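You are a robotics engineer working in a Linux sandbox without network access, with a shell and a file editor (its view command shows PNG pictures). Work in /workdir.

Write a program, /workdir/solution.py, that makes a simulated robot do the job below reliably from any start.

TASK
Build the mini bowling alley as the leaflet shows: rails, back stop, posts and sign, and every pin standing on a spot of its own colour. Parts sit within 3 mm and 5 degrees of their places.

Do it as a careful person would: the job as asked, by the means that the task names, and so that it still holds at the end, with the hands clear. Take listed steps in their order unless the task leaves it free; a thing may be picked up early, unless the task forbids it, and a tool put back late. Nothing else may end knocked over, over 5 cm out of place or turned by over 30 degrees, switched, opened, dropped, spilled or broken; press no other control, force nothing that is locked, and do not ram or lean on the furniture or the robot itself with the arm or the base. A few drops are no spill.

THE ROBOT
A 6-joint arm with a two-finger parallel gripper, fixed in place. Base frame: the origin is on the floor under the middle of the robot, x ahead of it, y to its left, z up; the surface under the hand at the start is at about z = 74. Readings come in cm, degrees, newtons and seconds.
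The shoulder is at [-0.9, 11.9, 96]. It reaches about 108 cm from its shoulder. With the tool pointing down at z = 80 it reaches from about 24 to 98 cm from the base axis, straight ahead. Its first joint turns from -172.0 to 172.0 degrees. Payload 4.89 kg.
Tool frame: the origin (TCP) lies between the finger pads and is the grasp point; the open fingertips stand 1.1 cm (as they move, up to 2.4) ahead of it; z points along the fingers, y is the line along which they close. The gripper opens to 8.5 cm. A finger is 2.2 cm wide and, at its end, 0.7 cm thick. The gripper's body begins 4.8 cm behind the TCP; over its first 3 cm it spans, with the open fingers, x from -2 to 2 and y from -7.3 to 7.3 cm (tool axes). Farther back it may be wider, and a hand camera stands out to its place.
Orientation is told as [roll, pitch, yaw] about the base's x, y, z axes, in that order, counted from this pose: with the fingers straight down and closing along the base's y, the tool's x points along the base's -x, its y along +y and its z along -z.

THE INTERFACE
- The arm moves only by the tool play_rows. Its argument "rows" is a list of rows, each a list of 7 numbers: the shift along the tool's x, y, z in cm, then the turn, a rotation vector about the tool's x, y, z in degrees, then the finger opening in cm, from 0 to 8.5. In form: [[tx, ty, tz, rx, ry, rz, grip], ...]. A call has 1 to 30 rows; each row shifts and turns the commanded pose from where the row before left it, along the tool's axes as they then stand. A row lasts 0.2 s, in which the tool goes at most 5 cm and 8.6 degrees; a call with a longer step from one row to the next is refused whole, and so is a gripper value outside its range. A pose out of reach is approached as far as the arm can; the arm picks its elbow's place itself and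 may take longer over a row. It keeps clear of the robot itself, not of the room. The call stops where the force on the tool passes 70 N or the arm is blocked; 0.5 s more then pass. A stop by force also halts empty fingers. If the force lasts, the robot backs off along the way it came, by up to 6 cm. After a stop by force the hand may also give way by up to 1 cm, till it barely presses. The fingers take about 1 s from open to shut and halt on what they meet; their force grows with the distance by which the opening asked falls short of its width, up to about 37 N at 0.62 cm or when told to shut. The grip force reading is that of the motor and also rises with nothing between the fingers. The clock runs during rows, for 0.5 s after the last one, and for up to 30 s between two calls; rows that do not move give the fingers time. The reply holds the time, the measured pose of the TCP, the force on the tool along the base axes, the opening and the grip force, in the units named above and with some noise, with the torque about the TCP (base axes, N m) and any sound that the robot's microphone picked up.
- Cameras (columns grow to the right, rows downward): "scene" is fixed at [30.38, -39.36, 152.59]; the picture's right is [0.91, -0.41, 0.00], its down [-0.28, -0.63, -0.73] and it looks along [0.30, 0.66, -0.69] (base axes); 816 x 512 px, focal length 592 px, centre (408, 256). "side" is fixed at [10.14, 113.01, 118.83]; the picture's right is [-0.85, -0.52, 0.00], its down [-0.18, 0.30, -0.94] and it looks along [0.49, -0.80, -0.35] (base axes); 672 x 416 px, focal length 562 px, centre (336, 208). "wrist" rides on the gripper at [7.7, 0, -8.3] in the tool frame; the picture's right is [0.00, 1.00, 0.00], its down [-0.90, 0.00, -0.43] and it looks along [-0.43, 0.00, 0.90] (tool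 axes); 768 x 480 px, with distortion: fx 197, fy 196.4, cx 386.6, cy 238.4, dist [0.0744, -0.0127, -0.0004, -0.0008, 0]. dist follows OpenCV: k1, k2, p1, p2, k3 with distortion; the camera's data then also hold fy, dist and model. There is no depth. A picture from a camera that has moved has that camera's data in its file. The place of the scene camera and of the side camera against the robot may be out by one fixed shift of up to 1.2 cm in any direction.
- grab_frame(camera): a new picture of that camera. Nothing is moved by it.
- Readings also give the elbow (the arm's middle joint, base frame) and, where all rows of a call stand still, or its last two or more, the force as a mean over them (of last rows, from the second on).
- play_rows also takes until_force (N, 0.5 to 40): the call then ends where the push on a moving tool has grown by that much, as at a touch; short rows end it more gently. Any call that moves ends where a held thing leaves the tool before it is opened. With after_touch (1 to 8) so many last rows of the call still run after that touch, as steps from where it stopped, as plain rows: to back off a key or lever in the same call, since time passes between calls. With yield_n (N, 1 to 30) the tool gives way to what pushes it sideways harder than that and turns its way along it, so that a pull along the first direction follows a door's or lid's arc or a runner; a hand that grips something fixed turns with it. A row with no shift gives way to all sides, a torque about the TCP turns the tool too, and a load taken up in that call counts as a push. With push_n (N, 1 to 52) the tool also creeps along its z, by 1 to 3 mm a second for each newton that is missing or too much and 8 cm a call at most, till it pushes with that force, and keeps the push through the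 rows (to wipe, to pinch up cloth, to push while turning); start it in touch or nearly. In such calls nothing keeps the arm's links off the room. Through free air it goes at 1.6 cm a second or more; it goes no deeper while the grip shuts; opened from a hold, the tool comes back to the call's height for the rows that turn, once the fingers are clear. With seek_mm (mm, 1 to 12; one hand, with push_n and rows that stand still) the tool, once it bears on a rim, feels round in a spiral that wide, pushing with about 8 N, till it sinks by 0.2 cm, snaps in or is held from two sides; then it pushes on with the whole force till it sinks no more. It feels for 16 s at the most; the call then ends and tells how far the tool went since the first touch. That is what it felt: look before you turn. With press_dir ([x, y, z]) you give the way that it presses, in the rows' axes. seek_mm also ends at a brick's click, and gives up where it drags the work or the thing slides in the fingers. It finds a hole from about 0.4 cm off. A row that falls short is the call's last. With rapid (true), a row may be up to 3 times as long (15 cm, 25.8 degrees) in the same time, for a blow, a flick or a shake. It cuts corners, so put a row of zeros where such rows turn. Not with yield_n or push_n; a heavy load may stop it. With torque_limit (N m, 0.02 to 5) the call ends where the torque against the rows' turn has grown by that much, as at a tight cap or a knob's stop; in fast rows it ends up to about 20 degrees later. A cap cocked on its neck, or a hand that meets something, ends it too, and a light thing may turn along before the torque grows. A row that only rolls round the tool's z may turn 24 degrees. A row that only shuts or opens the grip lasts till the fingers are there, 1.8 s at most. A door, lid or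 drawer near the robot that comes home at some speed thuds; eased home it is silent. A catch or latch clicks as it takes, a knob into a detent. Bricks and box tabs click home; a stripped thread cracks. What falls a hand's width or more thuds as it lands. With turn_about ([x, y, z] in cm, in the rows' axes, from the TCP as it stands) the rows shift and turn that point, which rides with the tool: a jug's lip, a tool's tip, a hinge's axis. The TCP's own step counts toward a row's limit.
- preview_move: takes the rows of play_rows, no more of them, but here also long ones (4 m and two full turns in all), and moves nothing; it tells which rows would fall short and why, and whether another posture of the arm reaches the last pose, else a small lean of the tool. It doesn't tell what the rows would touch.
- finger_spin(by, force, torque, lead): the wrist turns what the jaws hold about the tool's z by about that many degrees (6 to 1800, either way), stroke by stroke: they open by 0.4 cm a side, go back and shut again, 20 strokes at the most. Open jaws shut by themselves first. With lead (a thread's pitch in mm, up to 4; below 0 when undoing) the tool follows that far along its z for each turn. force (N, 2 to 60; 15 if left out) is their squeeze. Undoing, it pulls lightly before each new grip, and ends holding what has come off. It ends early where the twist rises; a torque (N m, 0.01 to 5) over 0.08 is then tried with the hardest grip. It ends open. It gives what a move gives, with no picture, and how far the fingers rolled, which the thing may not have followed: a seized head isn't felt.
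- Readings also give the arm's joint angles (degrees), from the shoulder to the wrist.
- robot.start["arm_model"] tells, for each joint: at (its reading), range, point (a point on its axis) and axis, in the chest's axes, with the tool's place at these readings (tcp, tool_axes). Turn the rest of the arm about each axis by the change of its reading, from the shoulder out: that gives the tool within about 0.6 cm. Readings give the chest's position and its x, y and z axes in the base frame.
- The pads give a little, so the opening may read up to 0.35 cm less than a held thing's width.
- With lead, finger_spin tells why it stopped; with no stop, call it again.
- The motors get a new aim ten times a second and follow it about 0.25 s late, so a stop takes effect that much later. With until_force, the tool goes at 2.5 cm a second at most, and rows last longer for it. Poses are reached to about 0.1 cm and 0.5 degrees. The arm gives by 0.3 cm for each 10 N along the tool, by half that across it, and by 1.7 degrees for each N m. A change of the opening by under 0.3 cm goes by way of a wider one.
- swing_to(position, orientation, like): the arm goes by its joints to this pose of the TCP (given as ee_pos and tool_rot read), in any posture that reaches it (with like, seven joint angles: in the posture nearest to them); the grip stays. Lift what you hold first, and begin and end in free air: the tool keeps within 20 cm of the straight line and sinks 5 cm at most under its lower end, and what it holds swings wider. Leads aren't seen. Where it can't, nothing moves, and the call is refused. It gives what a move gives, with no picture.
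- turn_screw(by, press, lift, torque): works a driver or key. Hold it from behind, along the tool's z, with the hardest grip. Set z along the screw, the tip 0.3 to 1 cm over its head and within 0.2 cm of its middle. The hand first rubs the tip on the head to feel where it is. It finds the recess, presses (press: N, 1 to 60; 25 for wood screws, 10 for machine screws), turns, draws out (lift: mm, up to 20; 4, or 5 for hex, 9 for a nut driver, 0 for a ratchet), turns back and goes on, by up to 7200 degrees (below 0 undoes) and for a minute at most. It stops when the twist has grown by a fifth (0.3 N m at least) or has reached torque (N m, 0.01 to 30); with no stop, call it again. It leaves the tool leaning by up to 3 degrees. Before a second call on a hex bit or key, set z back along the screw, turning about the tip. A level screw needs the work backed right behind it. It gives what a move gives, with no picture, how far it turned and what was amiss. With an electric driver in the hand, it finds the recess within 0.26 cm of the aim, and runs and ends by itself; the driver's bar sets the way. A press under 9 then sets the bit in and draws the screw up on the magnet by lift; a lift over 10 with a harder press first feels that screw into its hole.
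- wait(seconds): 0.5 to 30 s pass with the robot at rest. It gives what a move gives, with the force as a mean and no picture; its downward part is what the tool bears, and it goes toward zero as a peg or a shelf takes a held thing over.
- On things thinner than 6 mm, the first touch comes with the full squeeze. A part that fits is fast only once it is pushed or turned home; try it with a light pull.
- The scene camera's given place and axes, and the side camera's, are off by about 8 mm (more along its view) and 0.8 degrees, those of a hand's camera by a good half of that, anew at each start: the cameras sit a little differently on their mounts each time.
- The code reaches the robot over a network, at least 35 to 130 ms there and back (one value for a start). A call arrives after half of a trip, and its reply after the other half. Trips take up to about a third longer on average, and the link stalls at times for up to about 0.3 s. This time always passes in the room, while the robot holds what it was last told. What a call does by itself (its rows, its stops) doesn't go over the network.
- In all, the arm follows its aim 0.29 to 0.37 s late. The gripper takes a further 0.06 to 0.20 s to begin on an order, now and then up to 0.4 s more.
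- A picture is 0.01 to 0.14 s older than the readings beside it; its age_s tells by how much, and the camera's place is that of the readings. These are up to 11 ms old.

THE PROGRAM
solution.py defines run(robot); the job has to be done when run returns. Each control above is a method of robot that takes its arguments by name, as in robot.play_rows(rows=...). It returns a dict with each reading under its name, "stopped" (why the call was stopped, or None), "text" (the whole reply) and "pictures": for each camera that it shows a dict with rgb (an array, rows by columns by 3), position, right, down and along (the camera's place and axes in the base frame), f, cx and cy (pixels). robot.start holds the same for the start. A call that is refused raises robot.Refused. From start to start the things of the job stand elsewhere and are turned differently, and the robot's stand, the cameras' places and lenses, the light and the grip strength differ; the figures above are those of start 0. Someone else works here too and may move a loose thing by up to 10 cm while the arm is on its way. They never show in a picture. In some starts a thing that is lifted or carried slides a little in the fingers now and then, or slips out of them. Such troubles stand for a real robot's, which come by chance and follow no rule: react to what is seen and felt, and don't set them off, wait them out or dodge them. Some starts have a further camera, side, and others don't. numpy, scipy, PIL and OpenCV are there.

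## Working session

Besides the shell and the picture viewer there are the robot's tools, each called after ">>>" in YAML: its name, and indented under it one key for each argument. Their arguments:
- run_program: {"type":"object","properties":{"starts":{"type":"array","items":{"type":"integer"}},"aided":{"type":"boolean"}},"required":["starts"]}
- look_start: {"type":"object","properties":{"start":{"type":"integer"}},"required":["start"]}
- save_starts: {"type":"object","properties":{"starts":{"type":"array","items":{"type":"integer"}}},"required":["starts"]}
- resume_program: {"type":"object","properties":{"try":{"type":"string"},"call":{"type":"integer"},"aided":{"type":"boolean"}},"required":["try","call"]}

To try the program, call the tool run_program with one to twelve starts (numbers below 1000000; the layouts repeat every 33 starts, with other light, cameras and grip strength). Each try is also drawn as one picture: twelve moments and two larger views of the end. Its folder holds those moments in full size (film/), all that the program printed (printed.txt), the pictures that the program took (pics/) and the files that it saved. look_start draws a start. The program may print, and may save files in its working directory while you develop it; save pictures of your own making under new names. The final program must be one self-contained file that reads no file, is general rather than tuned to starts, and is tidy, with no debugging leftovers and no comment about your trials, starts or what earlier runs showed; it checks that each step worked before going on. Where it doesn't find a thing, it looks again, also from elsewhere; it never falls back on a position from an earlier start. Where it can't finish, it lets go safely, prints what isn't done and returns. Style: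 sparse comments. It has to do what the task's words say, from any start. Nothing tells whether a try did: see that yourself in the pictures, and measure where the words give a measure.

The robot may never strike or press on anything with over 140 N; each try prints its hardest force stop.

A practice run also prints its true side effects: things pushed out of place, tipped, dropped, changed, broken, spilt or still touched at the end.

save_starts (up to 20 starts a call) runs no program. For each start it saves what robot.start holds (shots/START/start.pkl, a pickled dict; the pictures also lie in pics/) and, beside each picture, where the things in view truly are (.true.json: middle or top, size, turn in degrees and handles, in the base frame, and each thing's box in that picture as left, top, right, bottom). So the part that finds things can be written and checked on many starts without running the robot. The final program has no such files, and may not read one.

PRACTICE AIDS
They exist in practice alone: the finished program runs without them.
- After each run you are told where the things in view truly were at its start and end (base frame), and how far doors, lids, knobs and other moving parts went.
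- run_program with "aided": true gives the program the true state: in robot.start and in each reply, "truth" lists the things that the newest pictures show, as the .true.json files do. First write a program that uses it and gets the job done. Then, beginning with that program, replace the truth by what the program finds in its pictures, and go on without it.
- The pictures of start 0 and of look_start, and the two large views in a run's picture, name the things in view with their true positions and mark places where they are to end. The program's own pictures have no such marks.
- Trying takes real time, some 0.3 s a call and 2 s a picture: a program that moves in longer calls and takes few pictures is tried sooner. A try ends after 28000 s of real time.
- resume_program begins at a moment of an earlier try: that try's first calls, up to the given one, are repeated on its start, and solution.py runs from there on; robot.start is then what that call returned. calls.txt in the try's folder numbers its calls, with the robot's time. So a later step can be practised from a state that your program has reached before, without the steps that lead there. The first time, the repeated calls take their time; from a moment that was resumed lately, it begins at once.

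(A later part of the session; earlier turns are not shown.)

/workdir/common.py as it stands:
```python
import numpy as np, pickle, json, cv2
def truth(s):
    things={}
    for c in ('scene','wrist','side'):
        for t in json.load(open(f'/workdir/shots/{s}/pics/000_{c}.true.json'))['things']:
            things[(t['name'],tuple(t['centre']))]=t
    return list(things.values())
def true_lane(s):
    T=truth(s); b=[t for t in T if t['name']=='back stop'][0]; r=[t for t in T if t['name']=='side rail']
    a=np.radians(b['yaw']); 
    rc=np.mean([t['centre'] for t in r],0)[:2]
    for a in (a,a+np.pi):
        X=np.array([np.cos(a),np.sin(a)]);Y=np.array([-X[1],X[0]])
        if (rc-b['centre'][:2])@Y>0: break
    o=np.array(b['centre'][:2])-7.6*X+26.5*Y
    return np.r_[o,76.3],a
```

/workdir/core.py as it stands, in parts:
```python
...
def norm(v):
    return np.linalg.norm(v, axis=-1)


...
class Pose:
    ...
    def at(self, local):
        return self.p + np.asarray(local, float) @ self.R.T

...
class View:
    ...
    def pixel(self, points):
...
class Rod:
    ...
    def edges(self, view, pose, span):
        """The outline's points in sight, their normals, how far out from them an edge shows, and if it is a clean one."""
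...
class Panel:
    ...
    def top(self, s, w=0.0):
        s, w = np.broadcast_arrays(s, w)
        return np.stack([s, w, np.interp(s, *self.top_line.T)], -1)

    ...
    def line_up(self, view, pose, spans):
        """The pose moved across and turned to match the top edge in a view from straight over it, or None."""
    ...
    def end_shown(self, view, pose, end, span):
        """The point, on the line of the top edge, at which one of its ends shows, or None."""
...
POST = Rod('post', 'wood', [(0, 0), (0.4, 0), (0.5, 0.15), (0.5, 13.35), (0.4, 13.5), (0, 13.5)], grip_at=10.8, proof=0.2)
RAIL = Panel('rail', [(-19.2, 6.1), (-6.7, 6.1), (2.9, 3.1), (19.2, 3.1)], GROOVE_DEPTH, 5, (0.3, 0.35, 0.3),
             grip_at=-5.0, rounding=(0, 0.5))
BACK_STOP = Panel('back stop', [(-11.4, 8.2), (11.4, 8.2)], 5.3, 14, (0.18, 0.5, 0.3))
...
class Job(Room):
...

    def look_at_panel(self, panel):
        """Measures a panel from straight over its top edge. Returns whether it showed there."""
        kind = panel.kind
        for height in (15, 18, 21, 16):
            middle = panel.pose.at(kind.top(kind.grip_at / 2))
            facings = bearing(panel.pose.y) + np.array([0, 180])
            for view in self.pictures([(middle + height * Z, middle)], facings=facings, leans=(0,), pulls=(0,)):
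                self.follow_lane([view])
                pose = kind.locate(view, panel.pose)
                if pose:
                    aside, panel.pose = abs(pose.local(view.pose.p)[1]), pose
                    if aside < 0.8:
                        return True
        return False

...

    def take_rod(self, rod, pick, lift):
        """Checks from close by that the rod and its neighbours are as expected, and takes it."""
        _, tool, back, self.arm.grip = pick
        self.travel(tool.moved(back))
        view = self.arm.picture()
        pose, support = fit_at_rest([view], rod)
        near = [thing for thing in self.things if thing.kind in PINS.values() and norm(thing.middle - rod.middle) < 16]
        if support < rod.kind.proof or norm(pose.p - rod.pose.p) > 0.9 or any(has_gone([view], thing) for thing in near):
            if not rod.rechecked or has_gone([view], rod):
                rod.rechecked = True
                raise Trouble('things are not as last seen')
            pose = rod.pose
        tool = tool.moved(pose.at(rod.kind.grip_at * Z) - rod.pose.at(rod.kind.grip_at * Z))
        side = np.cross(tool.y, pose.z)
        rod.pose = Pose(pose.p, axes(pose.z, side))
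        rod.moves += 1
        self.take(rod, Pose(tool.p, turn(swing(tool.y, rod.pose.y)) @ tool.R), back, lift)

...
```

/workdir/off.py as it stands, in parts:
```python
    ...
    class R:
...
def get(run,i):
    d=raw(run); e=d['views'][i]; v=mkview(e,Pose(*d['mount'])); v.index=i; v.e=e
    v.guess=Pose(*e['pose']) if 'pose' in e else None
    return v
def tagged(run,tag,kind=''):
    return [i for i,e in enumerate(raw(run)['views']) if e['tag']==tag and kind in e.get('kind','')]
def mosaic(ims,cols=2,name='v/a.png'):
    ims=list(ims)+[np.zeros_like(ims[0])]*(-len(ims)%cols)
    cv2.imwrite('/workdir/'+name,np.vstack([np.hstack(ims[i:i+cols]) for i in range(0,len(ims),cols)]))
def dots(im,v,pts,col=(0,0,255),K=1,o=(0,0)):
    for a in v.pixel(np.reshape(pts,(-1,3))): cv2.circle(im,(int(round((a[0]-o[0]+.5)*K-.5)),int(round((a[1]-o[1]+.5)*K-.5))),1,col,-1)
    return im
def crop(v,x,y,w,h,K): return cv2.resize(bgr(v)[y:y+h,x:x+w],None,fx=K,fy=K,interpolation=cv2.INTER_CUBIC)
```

>>> run_program:
  starts: [0,8,13,25]
  aided: true

```text
start 0: the program ran to its end; ended at 409 s after 236 calls; force stops 0; side effects: none; picture: runs/015_start0/film.png
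truly, at the start (base frame, cm): side rail middle [71.8, 26.0, 78.2], turned -90.0 degrees; side rail middle [76.0, 26.0, 78.2], turned -90.0 degrees; back stop middle [65.0, -0.5, 79.3], turned 0.0 degrees; dowel post middle [60.0, -12.5, 81.6], turned -90.0 degrees; dowel post middle [66.0, -12.5, 81.6], turned -90.0 degrees; strike sign middle [67.3, -4.2, 77.6], turned 6.0 degrees; red bottle pin middle [48.0, 53.3, 79.1], turned -6.0 degrees; yellow bottle pin middle [62.5, 74.8, 78.2], turned -15.0 degrees; yellow bottle pin middle [55.8, 65.5, 79.1], turned -90.0 degrees; green bottle pin middle [60.5, 52.5, 79.1], turned 59.0 degrees; green bottle pin middle [74.0, 54.4, 79.1], turned 80.0 degrees; green bottle pin middle [85.1, 59.3, 78.2], turned 179.0 degrees; blue bottle pin middle [41.3, 69.2, 78.2], turned -18.0 degrees; blue bottle pin middle [49.1, 64.3, 79.1], turned 152.0 degrees; blue bottle pin middle [84.1, 54.1, 78.2], turned 52.0 degrees; blue bottle pin middle [57.2, 57.9, 79.1], turned -145.0 degrees
truly, at the end (base frame, cm): side rail middle [67.2, 26.9, 78.4], turned -90.0 degrees; side rail middle [47.6, 26.8, 78.4], turned -90.0 degrees; back stop middle [57.4, 9.1, 80.4], turned 0.0 degrees; dowel post middle [50.4, 6.0, 83.0], turned -179.0 degrees; dowel post middle [64.4, 6.0, 83.0], turned -90.0 degrees; strike sign middle [57.4, 6.0, 88.5], turned 0.0 degrees; red bottle pin middle [48.0, 53.3, 79.1], turned -6.0 degrees; yellow bottle pin middle [62.5, 74.8, 78.2], turned -15.0 degrees; yellow bottle pin middle [55.8, 65.5, 79.1], turned -90.0 degrees; green bottle pin middle [60.5, 52.5, 79.1], turned 59.0 degrees; green bottle pin middle [74.0, 54.4, 79.1], turned 80.0 degrees; green bottle pin middle [85.1, 59.3, 78.2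], turned 179.0 degrees; blue bottle pin middle [41.3, 69.2, 78.2], turned -18.0 degrees; blue bottle pin middle [49.1, 64.3, 79.1], turned 152.0 degrees; blue bottle pin middle [84.1, 54.1, 78.2], turned 52.0 degrees; blue bottle pin middle [57.2, 57.9, 79.1], turned -145.0 degrees
0.09 -0.53] tilt 0.0/0 dyaw 0.3
[295 c163 p56] take back stop [  0.07 -16.75  -0.55] tilt 0 open 2.0 err(lane) [ 0.02 -0.02 -0.53] tilt 0.0/0 dyaw 0.1
[300 c169 p57] lower short -0.55 F [-0.2 -0.4  1. ] 
[301 c170 p58] load back stop d [-0.  0. -0.] [0. 0. 0.] at [ -0.02 -16.72  -0.55] err(lane) [ 0.03  0.02 -0.53] tilt 0.1/0 dyaw 0.0
[306 c175 p59] panel back stop True [ -0.08 -16.79  -0.55] yaw -0.1 err(lane) [-0.03 -0.06 -0.53] tilt 0.0/0 dyaw 0.0
[306 c175 p59] take back stop [ -0.08 -16.75  -0.55] tilt 0 open 2.0 err(lane) [-0.03 -0.02 -0.53] tilt 0.0/0 dyaw 0.1
[312 c181 p60] lower short -0.46 F [ 0.8  0.2 -1.2] 
[313 c182 p61] load back stop d [ 0. -0. -0.] [-0.  0. -0.] at [  0.01 -16.69  -0.46] err(lane) [-0.04  0.04 -0.54] tilt 0.0/0 dyaw 0.3
[318 c187 p62] take post [  2.75 -37.98  -1.4 ] tilt 0 open 2.8 err(lane) [0.26 0.39 0.07] tilt 0.6/0
[326 c194 p64] load post d [-0.14 -0.02  0.  ] [-0.14  0.58 -0.  ] at [ -7.07 -20.     7.89] err(lane) [-0.02 -0.2  -0.04] tilt 0.9/0
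[329 c196 p64] lower short -0.65 F [ 0.   0.8 -0.5] 
[332 c198 p64] lower short -0.03 F [ 0.5 -0.4  1.1] stopped in r
[336 c202 p65] take post [  8.49 -38.33  -1.43] tilt 0 open 2.8 err(lane) [0.   0.13 0.05] tilt 0.1/0
[344 c209 p67] load post d [ 0.27 -0.   -0.  ] [-0.07 -1.05 -0.  ] at [  7.1  -20.21   7.82] err(lane) [-0.01  0.06  0.09] tilt 1.1/1
[347 c211 p67] lower short -0.49 F [-0.6  0.3  0.7] 
[351 c213 p67] lower short 0.06 F [-0.3 -0.6 -0.1] stopped in r
[354 c217 p68] panel sign True [  9.77 -30.18  -2.59] yaw 6.2 err(lane) [-0.05 -0.02 -1.15] tilt 0.0/0 dyaw 0.3
[354 c217 p68] take sign [  9.77 -30.18  -2.59] tilt 0 open 2.0 err(lane) [-0.05 -0.02 -1.15] tilt 0.0/0 dyaw 0.3
[362 c224 p70] lane moved [-0.08 -0.02  0.  ] 0.03
[362 c224 p70] load sign d [-0.  -0.  -0.7] [0. 0. 0.] at [ -0.08 -20.09  16.  ] err(lane) [-0.08  0.02 -1.36] tilt 0.2/0 dyaw 0.2
[370 c228 p70] lower short -0.03 F [0.4 0.6 1.7] stopped in r
[371 c229 p71] lane moved [0.05 0.06 0.  ] -0.01
[371 c229 p71] load sign d [-0.  0.  0.] [-0.  0.  0.] at [  0.17 -20.02   8.17] err(lane) [-0.1   0.05 -1.29] tilt 0.1/0 dyaw 0.2
[376 c234 p72] panel sign True [ -0.   -20.03   8.33] yaw 0.2 err(lane) [ 0.03 -0.06 -1.12] tilt 0.0/0 dyaw 0.4
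[376 c234 p72] let_go
Not done: back stop, blue pin on spot 1, blue pin on spot 2, blue pin on spot 3, blue pin on spot 4, green pin on spot 5, green pin on spot 6, green pin on spot 7, yellow pin on spot 8, yellow pin on spot 9, red pin on spot 10
[376 c236 p72] end

start 8: the program ran to its end; ended at 212 s after 140 calls; force stops 0; side effects: none; picture: runs/015_start8/film.png
truly, at the start (base frame, cm): side rail middle [71.8, 26.0, 78.2], turned -90.0 degrees; side rail middle [76.0, 26.0, 78.2], turned -90.0 degrees; back stop middle [65.0, -0.5, 79.3], turned 0.0 degrees; dowel post middle [60.0, -12.5, 81.6], turned -90.0 degrees; dowel post middle [66.0, -12.5, 81.6], turned -90.0 degrees; strike sign middle [65.7, -4.2, 77.6], turned 173.0 degrees; red bottle pin middle [51.7, 59.1, 79.1], turned 64.0 degrees; yellow bottle pin middle [70.2, 73.3, 75.5], turned 177.0 degrees; yellow bottle pin middle [57.4, 58.2, 79.1], turned 176.0 degrees; green bottle pin middle [46.8, 75.5, 75.5], turned 2.0 degrees; green bottle pin middle [65.1, 61.4, 79.1], turned -70.0 degrees; green bottle pin middle [71.7, 54.4, 79.1], turned -13.0 degrees; blue bottle pin middle [47.7, 51.7, 79.1], turned -11.0 degrees; blue bottle pin middle [52.5, 67.6, 79.1], turned 88.0 degrees; blue bottle pin middle [80.8, 55.3, 78.3], turned 130.0 degrees; blue bottle pin middle [60.4, 51.2, 79.1], turned -76.0 degrees
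truly, at the end (base frame, cm): side rail middle [47.6, 26.6, 78.4], turned -90.0 degrees; side rail middle [76.0, 26.0, 78.2], turned -90.0 degrees; back stop middle [65.0, -0.5, 79.3], turned 0.0 degrees; dowel post middle [60.0, -12.5, 81.6], turned -90.0 degrees; dowel post middle [66.0, -12.5, 81.6], turned -90.0 degrees; strike sign middle [65.7, -4.2, 77.6], turned 173.0 degrees; red bottle pin middle [51.7, 59.1, 79.1], turned 64.0 degrees; yellow bottle pin middle [70.2, 73.3, 75.5], turned 177.0 degrees; yellow bottle pin middle [57.4, 58.2, 79.1], turned 176.0 degrees; green bottle pin middle [46.8, 75.5, 75.5], turned 2.0 degrees; green bottle pin middle [65.1, 61.4, 79.1], turned -70.0 degrees; green bottle pin middle [71.7, 54.4, 79.1], turned -13.0 degrees; blue bottle pin middle [47.7, 51.7, 79.1], turned -11.0 degrees; blue bottle pin middle [52.5, 67.6, 79.1], turned 88.0 degrees; blue bottle pin middle [80.8, 55.3, 78.3], turned 130.0 degrees; blue bottle pin middle [60.4, 51.2, 79.1], turned -76.0 degrees
[151 c59 p29] stock bl bl bl bl grL gr gr yeL ye re ra ra ba po po si
[151 c59 p29] lane [57.41 25.98 76.3 ] 0.03
[166 c62 p30] panel rail True [14.47 -0.08 -1.18] yaw 90.0 err(lane) [ 0.08 -0.09 -0.03] tilt 0.0/0 dyaw -0.0
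[166 c62 p30] take rail [14.47 -0.08 -1.18] tilt 0 open 2.0 err(lane) [ 0.08 -0.09 -0.03] tilt 0.0/0 dyaw -0.0
[176 c69 p32] load rail d [0.02 0.   0.04] [ 0.  -0.2 -0. ] at [-9.82  0.84  2.94] err(lane) [-0.02 -0.09 -0.01] tilt 0.2/0 dyaw 0.1
[180 c72 p32] lower short 0.17 F [-0.  -0.4  1.2] stopped in r
[183 c73 p33] load rail d [0.03 0.   0.06] [ 0.  -0.4 -0. ] at [-9.81  0.87 -0.6 ] err(lane) [-0.01 -0.12 -0.06] tilt 1.2/1 dyaw 0.1
[189 c78 p34] panel rail True [-9.7   1.27 -0.58] yaw 90.0 err(lane) [0.11 0.34 0.06] tilt 0.0/1 dyaw -0.0
[189 c78 p34] take rail [-9.8   1.27 -0.58] tilt 0 open 2.0 err(lane) [0.01 0.34 0.06] tilt 0.0/1 dyaw 0.0
[197 c84 p35] lower short 0.11 F [-2.1  2.9  1.1] stopped in r
[198 c85 p36] lane moved [-0.04 -0.1   0.  ] 0.24
[198 c85 p36] load rail d [-0.09 -0.   -0.18] [-0.   1.2 -0. ] at [-9.76  0.98 -0.99] err(lane) [ 0.01  0.4  -0.04] tilt 1.4/0 dyaw 0.2
[206 c90 p37] panel rail True [-9.68  0.57 -0.99] yaw 90.0 err(lane) [ 0.09 -0.19 -0.04] tilt 0.0/0 dyaw 0.3
[206 c90 p37] panel rail False [18.84 -0.38 -1.1 ] yaw 89.8 err(lane) [ 0.2  -0.41  0.05] tilt 0.0/0 dyaw 0.0
rail: it does not show where it was
[206 c90 p37] let_go
[255 c140 p61] stock bl bl bl bl grL gr gr yeL ye re ra* ra ba po po si
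[255 c140 p61] panel rail False [18.8 -0.4 -1.1] yaw 90.0 err(lane) [ 0.16 -0.43  0.05] tilt 0.0/0 dyaw 0.3
rail: it does not show where it was
[255 c140 p61] let_go
[255 c140 p61] ABORT troubles
[256 c140 p61] end

start 13: the program ran to its end; ended at 413 s after 239 calls; force stops 0; side effects: none; picture: runs/015_start13/film.png
truly, at the start (base frame, cm): side rail middle [47.9, -67.7, 78.2], turned -135.0 degrees; side rail middle [50.9, -70.7, 78.2], turned -135.0 degrees; back stop middle [24.4, -81.7, 79.3], turned -45.0 degrees; dowel post middle [12.4, -86.6, 81.6], turned -135.0 degrees; dowel post middle [16.6, -90.9, 81.6], turned -135.0 degrees; strike sign middle [9.0, -77.9, 77.6], turned -46.0 degrees; red bottle pin middle [56.7, -13.0, 78.2], turned -170.0 degrees; yellow bottle pin middle [54.9, -29.4, 79.1], turned -144.0 degrees; yellow bottle pin middle [57.6, -22.6, 79.1], turned -30.0 degrees; green bottle pin middle [73.1, -24.6, 75.5], turned 131.0 degrees; green bottle pin middle [81.6, -50.8, 78.2], turned -59.0 degrees; green bottle pin middle [75.0, -47.1, 79.1], turned 20.0 degrees; blue bottle pin middle [57.6, -37.3, 79.1], turned -173.0 degrees; blue bottle pin middle [48.8, -32.2, 79.1], turned -180.0 degrees; blue bottle pin middle [63.6, -27.0, 79.1], turned 125.0 degrees; blue bottle pin middle [86.9, -33.3, 78.2], turned -40.0 degrees
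truly, at the end (base frame, cm): side rail middle [31.5, -50.0, 78.4], turned -135.0 degrees; side rail middle [45.3, -63.9, 78.4], turned -135.0 degrees; back stop middle [26.0, -69.4, 80.4], turned -45.0 degrees; dowel post middle [18.7, -66.7, 83.0], turned 122.0 degrees; dowel post middle [28.6, -76.7, 83.0], turned -135.0 degrees; strike sign middle [23.6, -71.7, 88.5], turned -45.0 degrees; red bottle pin middle [56.7, -13.0, 78.2], turned -170.0 degrees; yellow bottle pin middle [54.9, -29.4, 79.1], turned -144.0 degrees; yellow bottle pin middle [57.6, -22.6, 79.1], turned -30.0 degrees; green bottle pin middle [73.1, -24.6, 75.5], turned 131.0 degrees; green bottle pin middle [81.6, -50.8, 78.2], turned -59.0 degrees; green bottle pin middle [75.0, -47.1, 79.1], turned 20.0 degrees; blue bottle pin middle [57.6, -37.3, 79.1], turned -173.0 degrees; blue bottle pin middle [48.8, -32.3, 79.1], turned -180.0 degrees; blue bottle pin middle [63.6, -27.0, 79.1], turned 125.0 degrees; blue bottle pin middle [86.9, -33.3, 78.2], turned -40.0 degrees
.55] err(lane) [-0.04  0.02 -0.55] tilt 0.0/0 dyaw 0.0
[295 c167 p57] panel back stop True [  0.03 -16.86  -0.58] yaw 0.1 err(lane) [-0.04 -0.06 -0.57] tilt 0.0/0 dyaw 0.1
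[295 c167 p57] take back stop [  0.03 -16.75  -0.58] tilt 0 open 2.0 err(lane) [-0.04  0.05 -0.57] tilt 0.0/0 dyaw 0.0
[301 c173 p58] lower short -0.55 F [ 0.14 -0.42  0.4 ] 
[302 c174 p59] lane moved [0.05 0.03 0.  ] 0.12
[302 c174 p59] load back stop d [-0.  0.  0.] [0. 0. 0.] at [ -0.05 -16.77  -0.55] err(lane) [ 0.03 -0.02 -0.74] tilt 0.2/0 dyaw -0.0
[307 c179 p60] take post [  2.32 -39.32  -1.39] tilt 0 open 2.8 err(lane) [-0.16 -0.69  0.06] tilt 1.3/0
[316 c186 p62] load post d [-0.14  0.06  0.  ] [ 0.29  0.9  -0.  ] at [ -7.07 -19.94   7.79] err(lane) [0.01 0.32 2.44] tilt 0.8/1
[317 c187 p62] lower short 3.22 F [ 0.42 -0.14  1.5 ] stopped in r
[320 c190 p63] load post d [ 0.28 -0.04  0.  ] [-0.16 -0.85  0.  ] at [ -7.02 -20.14   8.16] err(lane) [-0.03  0.07  0.01] tilt 1.2/1
[324 c192 p63] lower short -0.41 F [ 0.21  0.78 -0.1 ] 
[327 c194 p63] lower short -0.02 F [-0.42  0.57  0.8 ] stopped in r
[330 c198 p64] take post [  8.48 -38.31  -1.41] tilt 15 open 2.8 err(lane) [-0.03  0.25  0.04] tilt 0.1/0
[338 c205 p66] load post d [0.31 0.02 0.  ] [ 0.13 -0.98  0.  ] at [  7.22 -20.21   7.96] err(lane) [0.   0.01 0.01] tilt 1.0/0
[341 c207 p66] lower short 0.49 F [0.5  0.78 0.4 ] stopped in r
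[344 c211 p66] lower short 0.52 F [ 1.63  0.21 -0.2 ] stopped in r
[347 c214 p66] lower short -0.57 F [ 0.07 -0.5  -0.9 ] 
[350 c216 p66] lower short -0.01 F [-0.57  0.14  8.5 ] 
[353 c220 p67] panel sign True [ -6.08 -34.73  -2.58] yaw -0.5 err(lane) [-0.02 -0.02 -1.15] tilt 0.0/0 dyaw 0.6
[353 c220 p67] take sign [ -6.08 -34.73  -2.58] tilt 0 open 2.0 err(lane) [-0.02 -0.02 -1.15] tilt 0.0/0 dyaw 0.6
[362 c227 p69] load sign d [ 0. -0. -0.] [ 0. -0.  0.] at [  0.02 -20.07  16.65] err(lane) [ 0.03  0.01 -1.22] tilt 0.1/0 dyaw 0.2
[369 c231 p69] lower short 0.09 F [-0.14 -0.28  0.3 ] stopped in r
[370 c232 p70] load sign d [ 0.  0. -0.] [0. 0. 0.] at [ -0.11 -19.88   8.29] err(lane) [-0.02  0.   -1.18] tilt 0.1/0 dyaw 0.2
[374 c237 p71] panel sign True [ -0.08 -19.99   8.29] yaw 0.2 err(lane) [ 0.01  0.03 -1.18] tilt 0.0/0 dyaw 0.4
[374 c237 p71] let_go
Not done: back stop, blue pin on spot 1, blue pin on spot 2, blue pin on spot 3, blue pin on spot 4, green pin on spot 5, green pin on spot 6, green pin on spot 7, yellow pin on spot 8, yellow pin on spot 9, red pin on spot 10
[375 c239 p71] end

start 25: the program ran to its end; ended at 292 s after 164 calls; force stops 0; side effects: none; picture: runs/015_start25/film.png
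truly, at the start (base frame, cm): side rail middle [81.8, 21.0, 78.2], turned -90.0 degrees; side rail middle [86.0, 21.0, 78.2], turned -90.0 degrees; back stop middle [75.0, -5.5, 79.3], turned 0.0 degrees; dowel post middle [70.0, -17.5, 81.6], turned -90.0 degrees; dowel post middle [76.0, -17.5, 81.6], turned -90.0 degrees; strike sign middle [65.8, -12.6, 77.6], turned 1.0 degrees; red bottle pin middle [70.4, 47.8, 79.1], turned 10.0 degrees; yellow bottle pin middle [73.3, 61.8, 79.1], turned -107.0 degrees; yellow bottle pin middle [67.7, 56.3, 79.1], turned -91.0 degrees; green bottle pin middle [66.4, 62.9, 79.1], turned -48.0 degrees; green bottle pin middle [92.9, 52.3, 75.5], turned 88.0 degrees; green bottle pin middle [81.7, 62.9, 79.1], turned -177.0 degrees; blue bottle pin middle [58.3, 47.7, 79.1], turned -143.0 degrees; blue bottle pin middle [72.0, 54.3, 79.1], turned -90.0 degrees; blue bottle pin middle [65.3, 71.6, 78.2], turned -25.0 degrees; blue bottle pin middle [51.7, 57.8, 75.5], turned 90.0 degrees
truly, at the end (base frame, cm): side rail middle [56.5, 21.3, 78.4], turned -91.0 degrees; side rail middle [86.0, 21.0, 78.2], turned -90.0 degrees; back stop middle [75.0, -5.5, 79.3], turned 0.0 degrees; dowel post middle [70.0, -17.5, 81.6], turned -90.0 degrees; dowel post middle [76.0, -17.5, 81.6], turned -90.0 degrees; strike sign middle [65.8, -12.6, 77.6], turned 1.0 degrees; red bottle pin middle [70.4, 47.8, 79.1], turned 10.0 degrees; yellow bottle pin middle [73.3, 61.8, 79.1], turned -107.0 degrees; yellow bottle pin middle [67.7, 56.3, 79.1], turned -91.0 degrees; green bottle pin middle [66.4, 62.9, 79.1], turned -48.0 degrees; green bottle pin middle [92.9, 52.3, 75.5], turned 88.0 degrees; green bottle pin middle [81.7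, 62.9, 79.1], turned -177.0 degrees; blue bottle pin middle [58.3, 47.7, 79.1], turned -143.0 degrees; blue bottle pin middle [72.0, 54.3, 79.1], turned -90.0 degrees; blue bottle pin middle [65.3, 71.6, 78.2], turned -25.0 degrees; blue bottle pin middle [51.7, 57.8, 75.5], turned 90.0 degrees
7] tilt 0.0/0 dyaw 0.2
[182 c71 p32] lower short -0.09 F [-0.7  0.1  0.2] stopped in r
[183 c72 p33] load rail d [-0. -0.  0.] [ 0.  0. -0.] at [-9.77  0.78 -0.99] err(lane) [ 0.   -0.03 -0.03] tilt 0.0/0 dyaw 0.1
[188 c77 p34] panel rail True [-9.7   1.44 -0.4 ] yaw 90.0 err(lane) [0.07 0.63 0.56] tilt 0.0/0 dyaw 0.1
[188 c77 p34] take rail [-9.8   1.44 -0.4 ] tilt 0 open 2.0 err(lane) [-0.03  0.63  0.56] tilt 0.0/0 dyaw 0.1
[195 c83 p35] lower short 0.50 F [-0.09  3.8   0.7 ] stopped in r
[216 c84 p35] seek [-0.53 -0.23 -0.08] None
[217 c85 p36] lane moved [-0.36 -0.56  0.  ] 0.40
[217 c85 p36] load rail None at [-9.73  1.43 -0.47] err(lane) [0.1  0.59 0.49] tilt 1.4/2 dyaw -0.9
[222 c89 p36] lower short 1.29 F [-0.3  0.5  1.5] stopped in r
[241 c90 p36] seek [-0.44  0.28 -0.39] None
[242 c91 p37] lane moved [-0.21 -0.01  0.  ] -0.62
[243 c91 p37] load rail d [-0.08  0.    0.04] [ 0.  1. -0.] at [-9.86  0.86 -0.01] err(lane) [-0.01  0.6   0.45] tilt 1.8/2 dyaw -0.3
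[248 c95 p37] lower short 1.00 F [-0.2 -0.4  0.7] stopped in r
[255 c96 p37] seek [-0.06  0.24 -0.56] stopped in row 5: it sank and bears again, or is held from two sides; the commanded pose is now the measured one
[257 c97 p38] lane moved [-0.13  0.03  0.  ] -0.01
[257 c97 p38] load rail d [-0.12  0.   -0.19] [-0.   1.6 -0. ] at [-9.79  1.32 -0.55] err(lane) [-0.    0.64  0.41] tilt 0.5/0 dyaw -0.2
[263 c101 p38] lower short 0.96 F [-0.4 -0.3  1.5] stopped in r
[284 c102 p38] seek [-0.56 -0.04 -0.07] None
[285 c103 p39] lane moved [-0.3  -0.02  0.  ] -0.49
[286 c103 p39] load rail d [-0.19 -0.   -0.2 ] [ 0.   2.4 -0. ] at [-9.85  0.28 -0.19] err(lane) [0.07 0.56 0.27] tilt 2.4/2 dyaw 0.0
[291 c107 p39] lower short 0.33 F [ 0.8  -0.39 -0.1 ] stopped in r
[292 c108 p40] lane moved [-0.15 -0.01  0.  ] -0.02
[293 c108 p40] load rail d [-0.06  0.   -0.07] [-0.   0.8 -0. ] at [-9.71  1.23 -0.67] err(lane) [0.04 0.54 0.29] tilt 1.1/0 dyaw 0.2
[298 c113 p41] panel rail True [-9.65  0.7  -1.  ] yaw 90.2 err(lane) [ 0.08 -0.05 -0.04] tilt 0.0/0 dyaw 0.5
[299 c113 p41] panel rail False [19.94  0.82 -1.11] yaw 90.7 err(lane) [0.18 0.04 0.05] tilt 0.0/0 dyaw 0.1
rail: it does not show where it was
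[299 c113 p41] let_go
[344 c164 p65] stock bl blL bl bl grL gr gr ye ye re ra* ra ba po po si
[344 c164 p65] panel rail False [20.    0.4  -1.11] yaw 90.0 err(lane) [ 0.23 -0.38  0.05] tilt 0.0/0 dyaw -0.6
rail: it does not show where it was
[344 c164 p65] let_go
[344 c164 p65] ABORT troubles
[344 c164 p65] end
```

```bash
cd /workdir && cat > t17.py <<'EOF'
from off import *
ims=[]
for run,i in (('015_start25',33),('015_start8',33),('015_start13',56)):
    v=get(run,i); kind={'rail':RAIL,'back stop':BACK_STOP}[v.e['kind']]
    p=kind.line_up(v,v.guess,(1,.5))
    for end in kind.ends:
        e=kind.end_shown(v,p,end,2.0); c=v.pixel(p.at(kind.top(end))).astype(int); o=np.clip(c-[50,30],0,[668,420])
        im=crop(v,*o,100,60,6); dots(im,v,p.at(kind.top(end)),(0,255,0),6,o)
        if e is not None: dots(im,v,e,(0,0,255),6,o)
        ims.append(im)
mosaic(ims,2)
print([t for t in truth(0) if 'sign' in t['name'] or 'back' in t['name']])
EOF
python t17.py; sed 's/array//g' runs/015_start0/printed.txt | head -24 | cut -c1-150
```

```text
[{'name': 'back stop', 'centre': [65.0, -0.5, 79.3], 'size': [22.8, 0.3, 8.2], 'yaw': 0.0, 'tilt': 0, 'foot_top_z': [75.2, 83.4], 'box': [355, 156, 445, 196]}, {'name': 'strike sign', 'centre': [67.3, -4.2, 77.6], 'size': [15.6, 1.6, 5.5], 'yaw': 6.0, 'tilt': 0, 'foot_top_z': [74.9, 80.4]}]
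[153 c59 p29] stock bl bl bl bl gr gr gr ye ye re ra ra ba po po si
[153 c59 p29] lane [57.39 26.   76.32] 0.03
[167 c61 p30] panel rail True [18.69 -0.07 -1.19] yaw 90.0 err(lane) [ 0.08 -0.07 -0.01] tilt 0.0/0 dyaw 0.1
[167 c61 p30] take rail [18.69 -0.07 -1.19] tilt 0 open 2.0 err(lane) [ 0.08 -0.07 -0.01] tilt 0.0/0 dyaw 0.1
[178 c68 p32] load rail d [ 0. -0.  0.] [0. 0. 0.] at [-9.9   1.06  3.1 ] err(lane) [-0.   -0.05 -0.02] tilt 0.1/0 dyaw 0.3
[181 c71 p32] lower short 0.17 F [ 0.4 -1.6  1.3] stopped in r
[183 c72 p33] load rail d [ 0.03 -0.    0.04] [-0.  -0.4  0. ] at [-9.8   0.9  -0.63] err(lane) [ 0.01 -0.06 -0.06] tilt 1.2/1 dyaw -0.1
[191 c77 p34] panel rail True [-9.72  1.34 -0.61] yaw 90.0 err(lane) [ 0.08  0.34 -0.04] tilt 0.0/1 dyaw 0.1
[191 c77 p34] take rail [-9.8   1.34 -0.61] tilt 0 open 2.0 err(lane) [-0.01  0.34 -0.04] tilt 0.0/1 dyaw 0.0
[198 c83 p35] lower short 0.02 F [0.8 3.7 0.3] stopped in r
[200 c84 p36] load rail d [-0.09 -0.   -0.15] [0.  1.2 0. ] at [-9.81  0.91 -1.06] err(lane) [-0.03  0.28 -0.19] tilt 1.5/0 dyaw -0.0
[207 c89 p37] panel rail True [-9.72  0.58 -0.99] yaw 90.1 err(lane) [ 0.07 -0.13 -0.01] tilt 0.0/0 dyaw 0.1
[209 c91 p38] panel rail True [14.51 -0.08 -1.2 ] yaw 90.1 err(lane) [ 0.1  -0.07 -0.03] tilt 0.0/0 dyaw 0.1
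[209 c91 p38] take rail [14.51 -0.08 -1.2 ] tilt 0 open 2.0 err(lane) [ 0.1  -0.07 -0.03] tilt 0.0/0 dyaw 0.1
[217 c98 p40] load rail d [ 0. -0. -0.] [-0. -0.  0.] at [9.78 0.81 3.12] err(lane) [-0.02 -0.08 -0.01] tilt 0.1/0 dyaw 0.1
[220 c101 p40] lower short 0.73 F [-0.6 -0.1 -0.4] stopped in r
[222 c102 p40] seek [-0.04  0.   -0.79] stopped in row 5: it sank and bears again, or is held from two sides; the commanded pose is now the measured o
[223 c103 p41] load rail d [ 0. -0. -0.] [0. 0. 0.] at [ 9.82  0.77 -0.98] err(lane) [ 0.02 -0.11 -0.01] tilt 0.3/0 dyaw 0.1
[228 c108 p42] lane moved [ 0.02 -0.07  0.  ] 0.10
[228 c108 p42] panel rail True [ 9.91  0.97 -1.12] yaw 90.1 err(lane) [ 0.12  0.12 -0.15] tilt 0.0/0 dyaw 0.2
[231 c110 p43] panel back stop True [  7.56 -26.51  -1.68] yaw -0.1 err(lane) [ 0.03 -0.07 -0.56] tilt 0.0/0 dyaw 0.0
[231 c110 p43] take back stop [  7.56 -26.51  -1.68] tilt 0 open 2.0 err(lane) [ 0.03 -0.07 -0.56] tilt 0.0/0 dyaw 0.0
[240 c117 p45] load back stop d [ 0. -0. -0.] [0. 0. 0.] at [  0.09 -16.82   8.39] err(lane) [ 0.04  0.01 -0.49] tilt 0.1/0 dyaw -0.1
[247 c121 p45] lower short -0.36 F [ 0.2  0.2 -0.1] 
```

View /workdir/v/a.png

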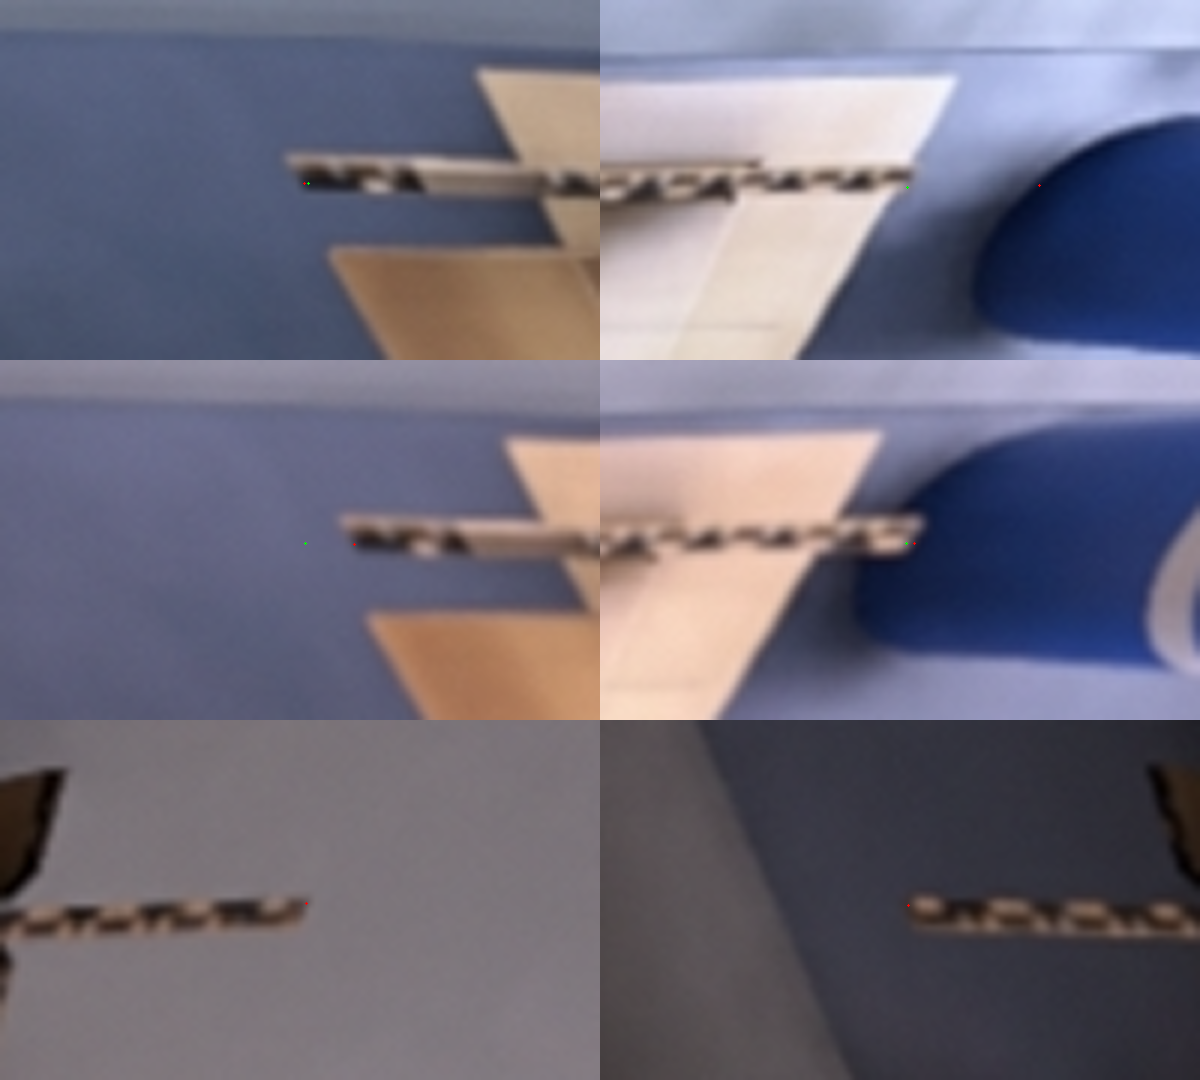

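```bash
cd /workdir && cat > t18.py <<'EOF'
from off import *
ims=[]
for run in ('015_start0','015_start13'):
    for i in tagged(run,'look_at_panel','sign')[:1]+tagged(run,'take_rod','post'):
        v=get(run,i)
        if 'sign' in v.e['kind']:
            c=v.pixel(v.guess.at([0,0,5])).astype(int); o=np.clip(c-[130,65],0,[508,350]); im=crop(v,*o,260,130,2)
        else:
            g=v.guess; t=min([t for t in v.truth if 'post' in t['name']],key=lambda t:norm(g.p-t['centre']))
            c=v.pixel(g.at([0,0,9])).astype(int); o=np.clip(c-[65,32],0,[638,415]); im=crop(v,*o,130,65,4)
            dots(im,v,POST.edges(v,g,.45)[0]@g.R.T+g.p,(0,0,255),4,o)
            gt=Pose(np.array(t['centre'])-6.7*Z); dots(im,v,gt.at(POST.edges(v,gt,.45)[0]),(0,255,0),4,o)
        ims.append(im)
v=get('015_start0',24)
mosaic(ims,3)
EOF
python t18.py
```

```text
(no output)
```

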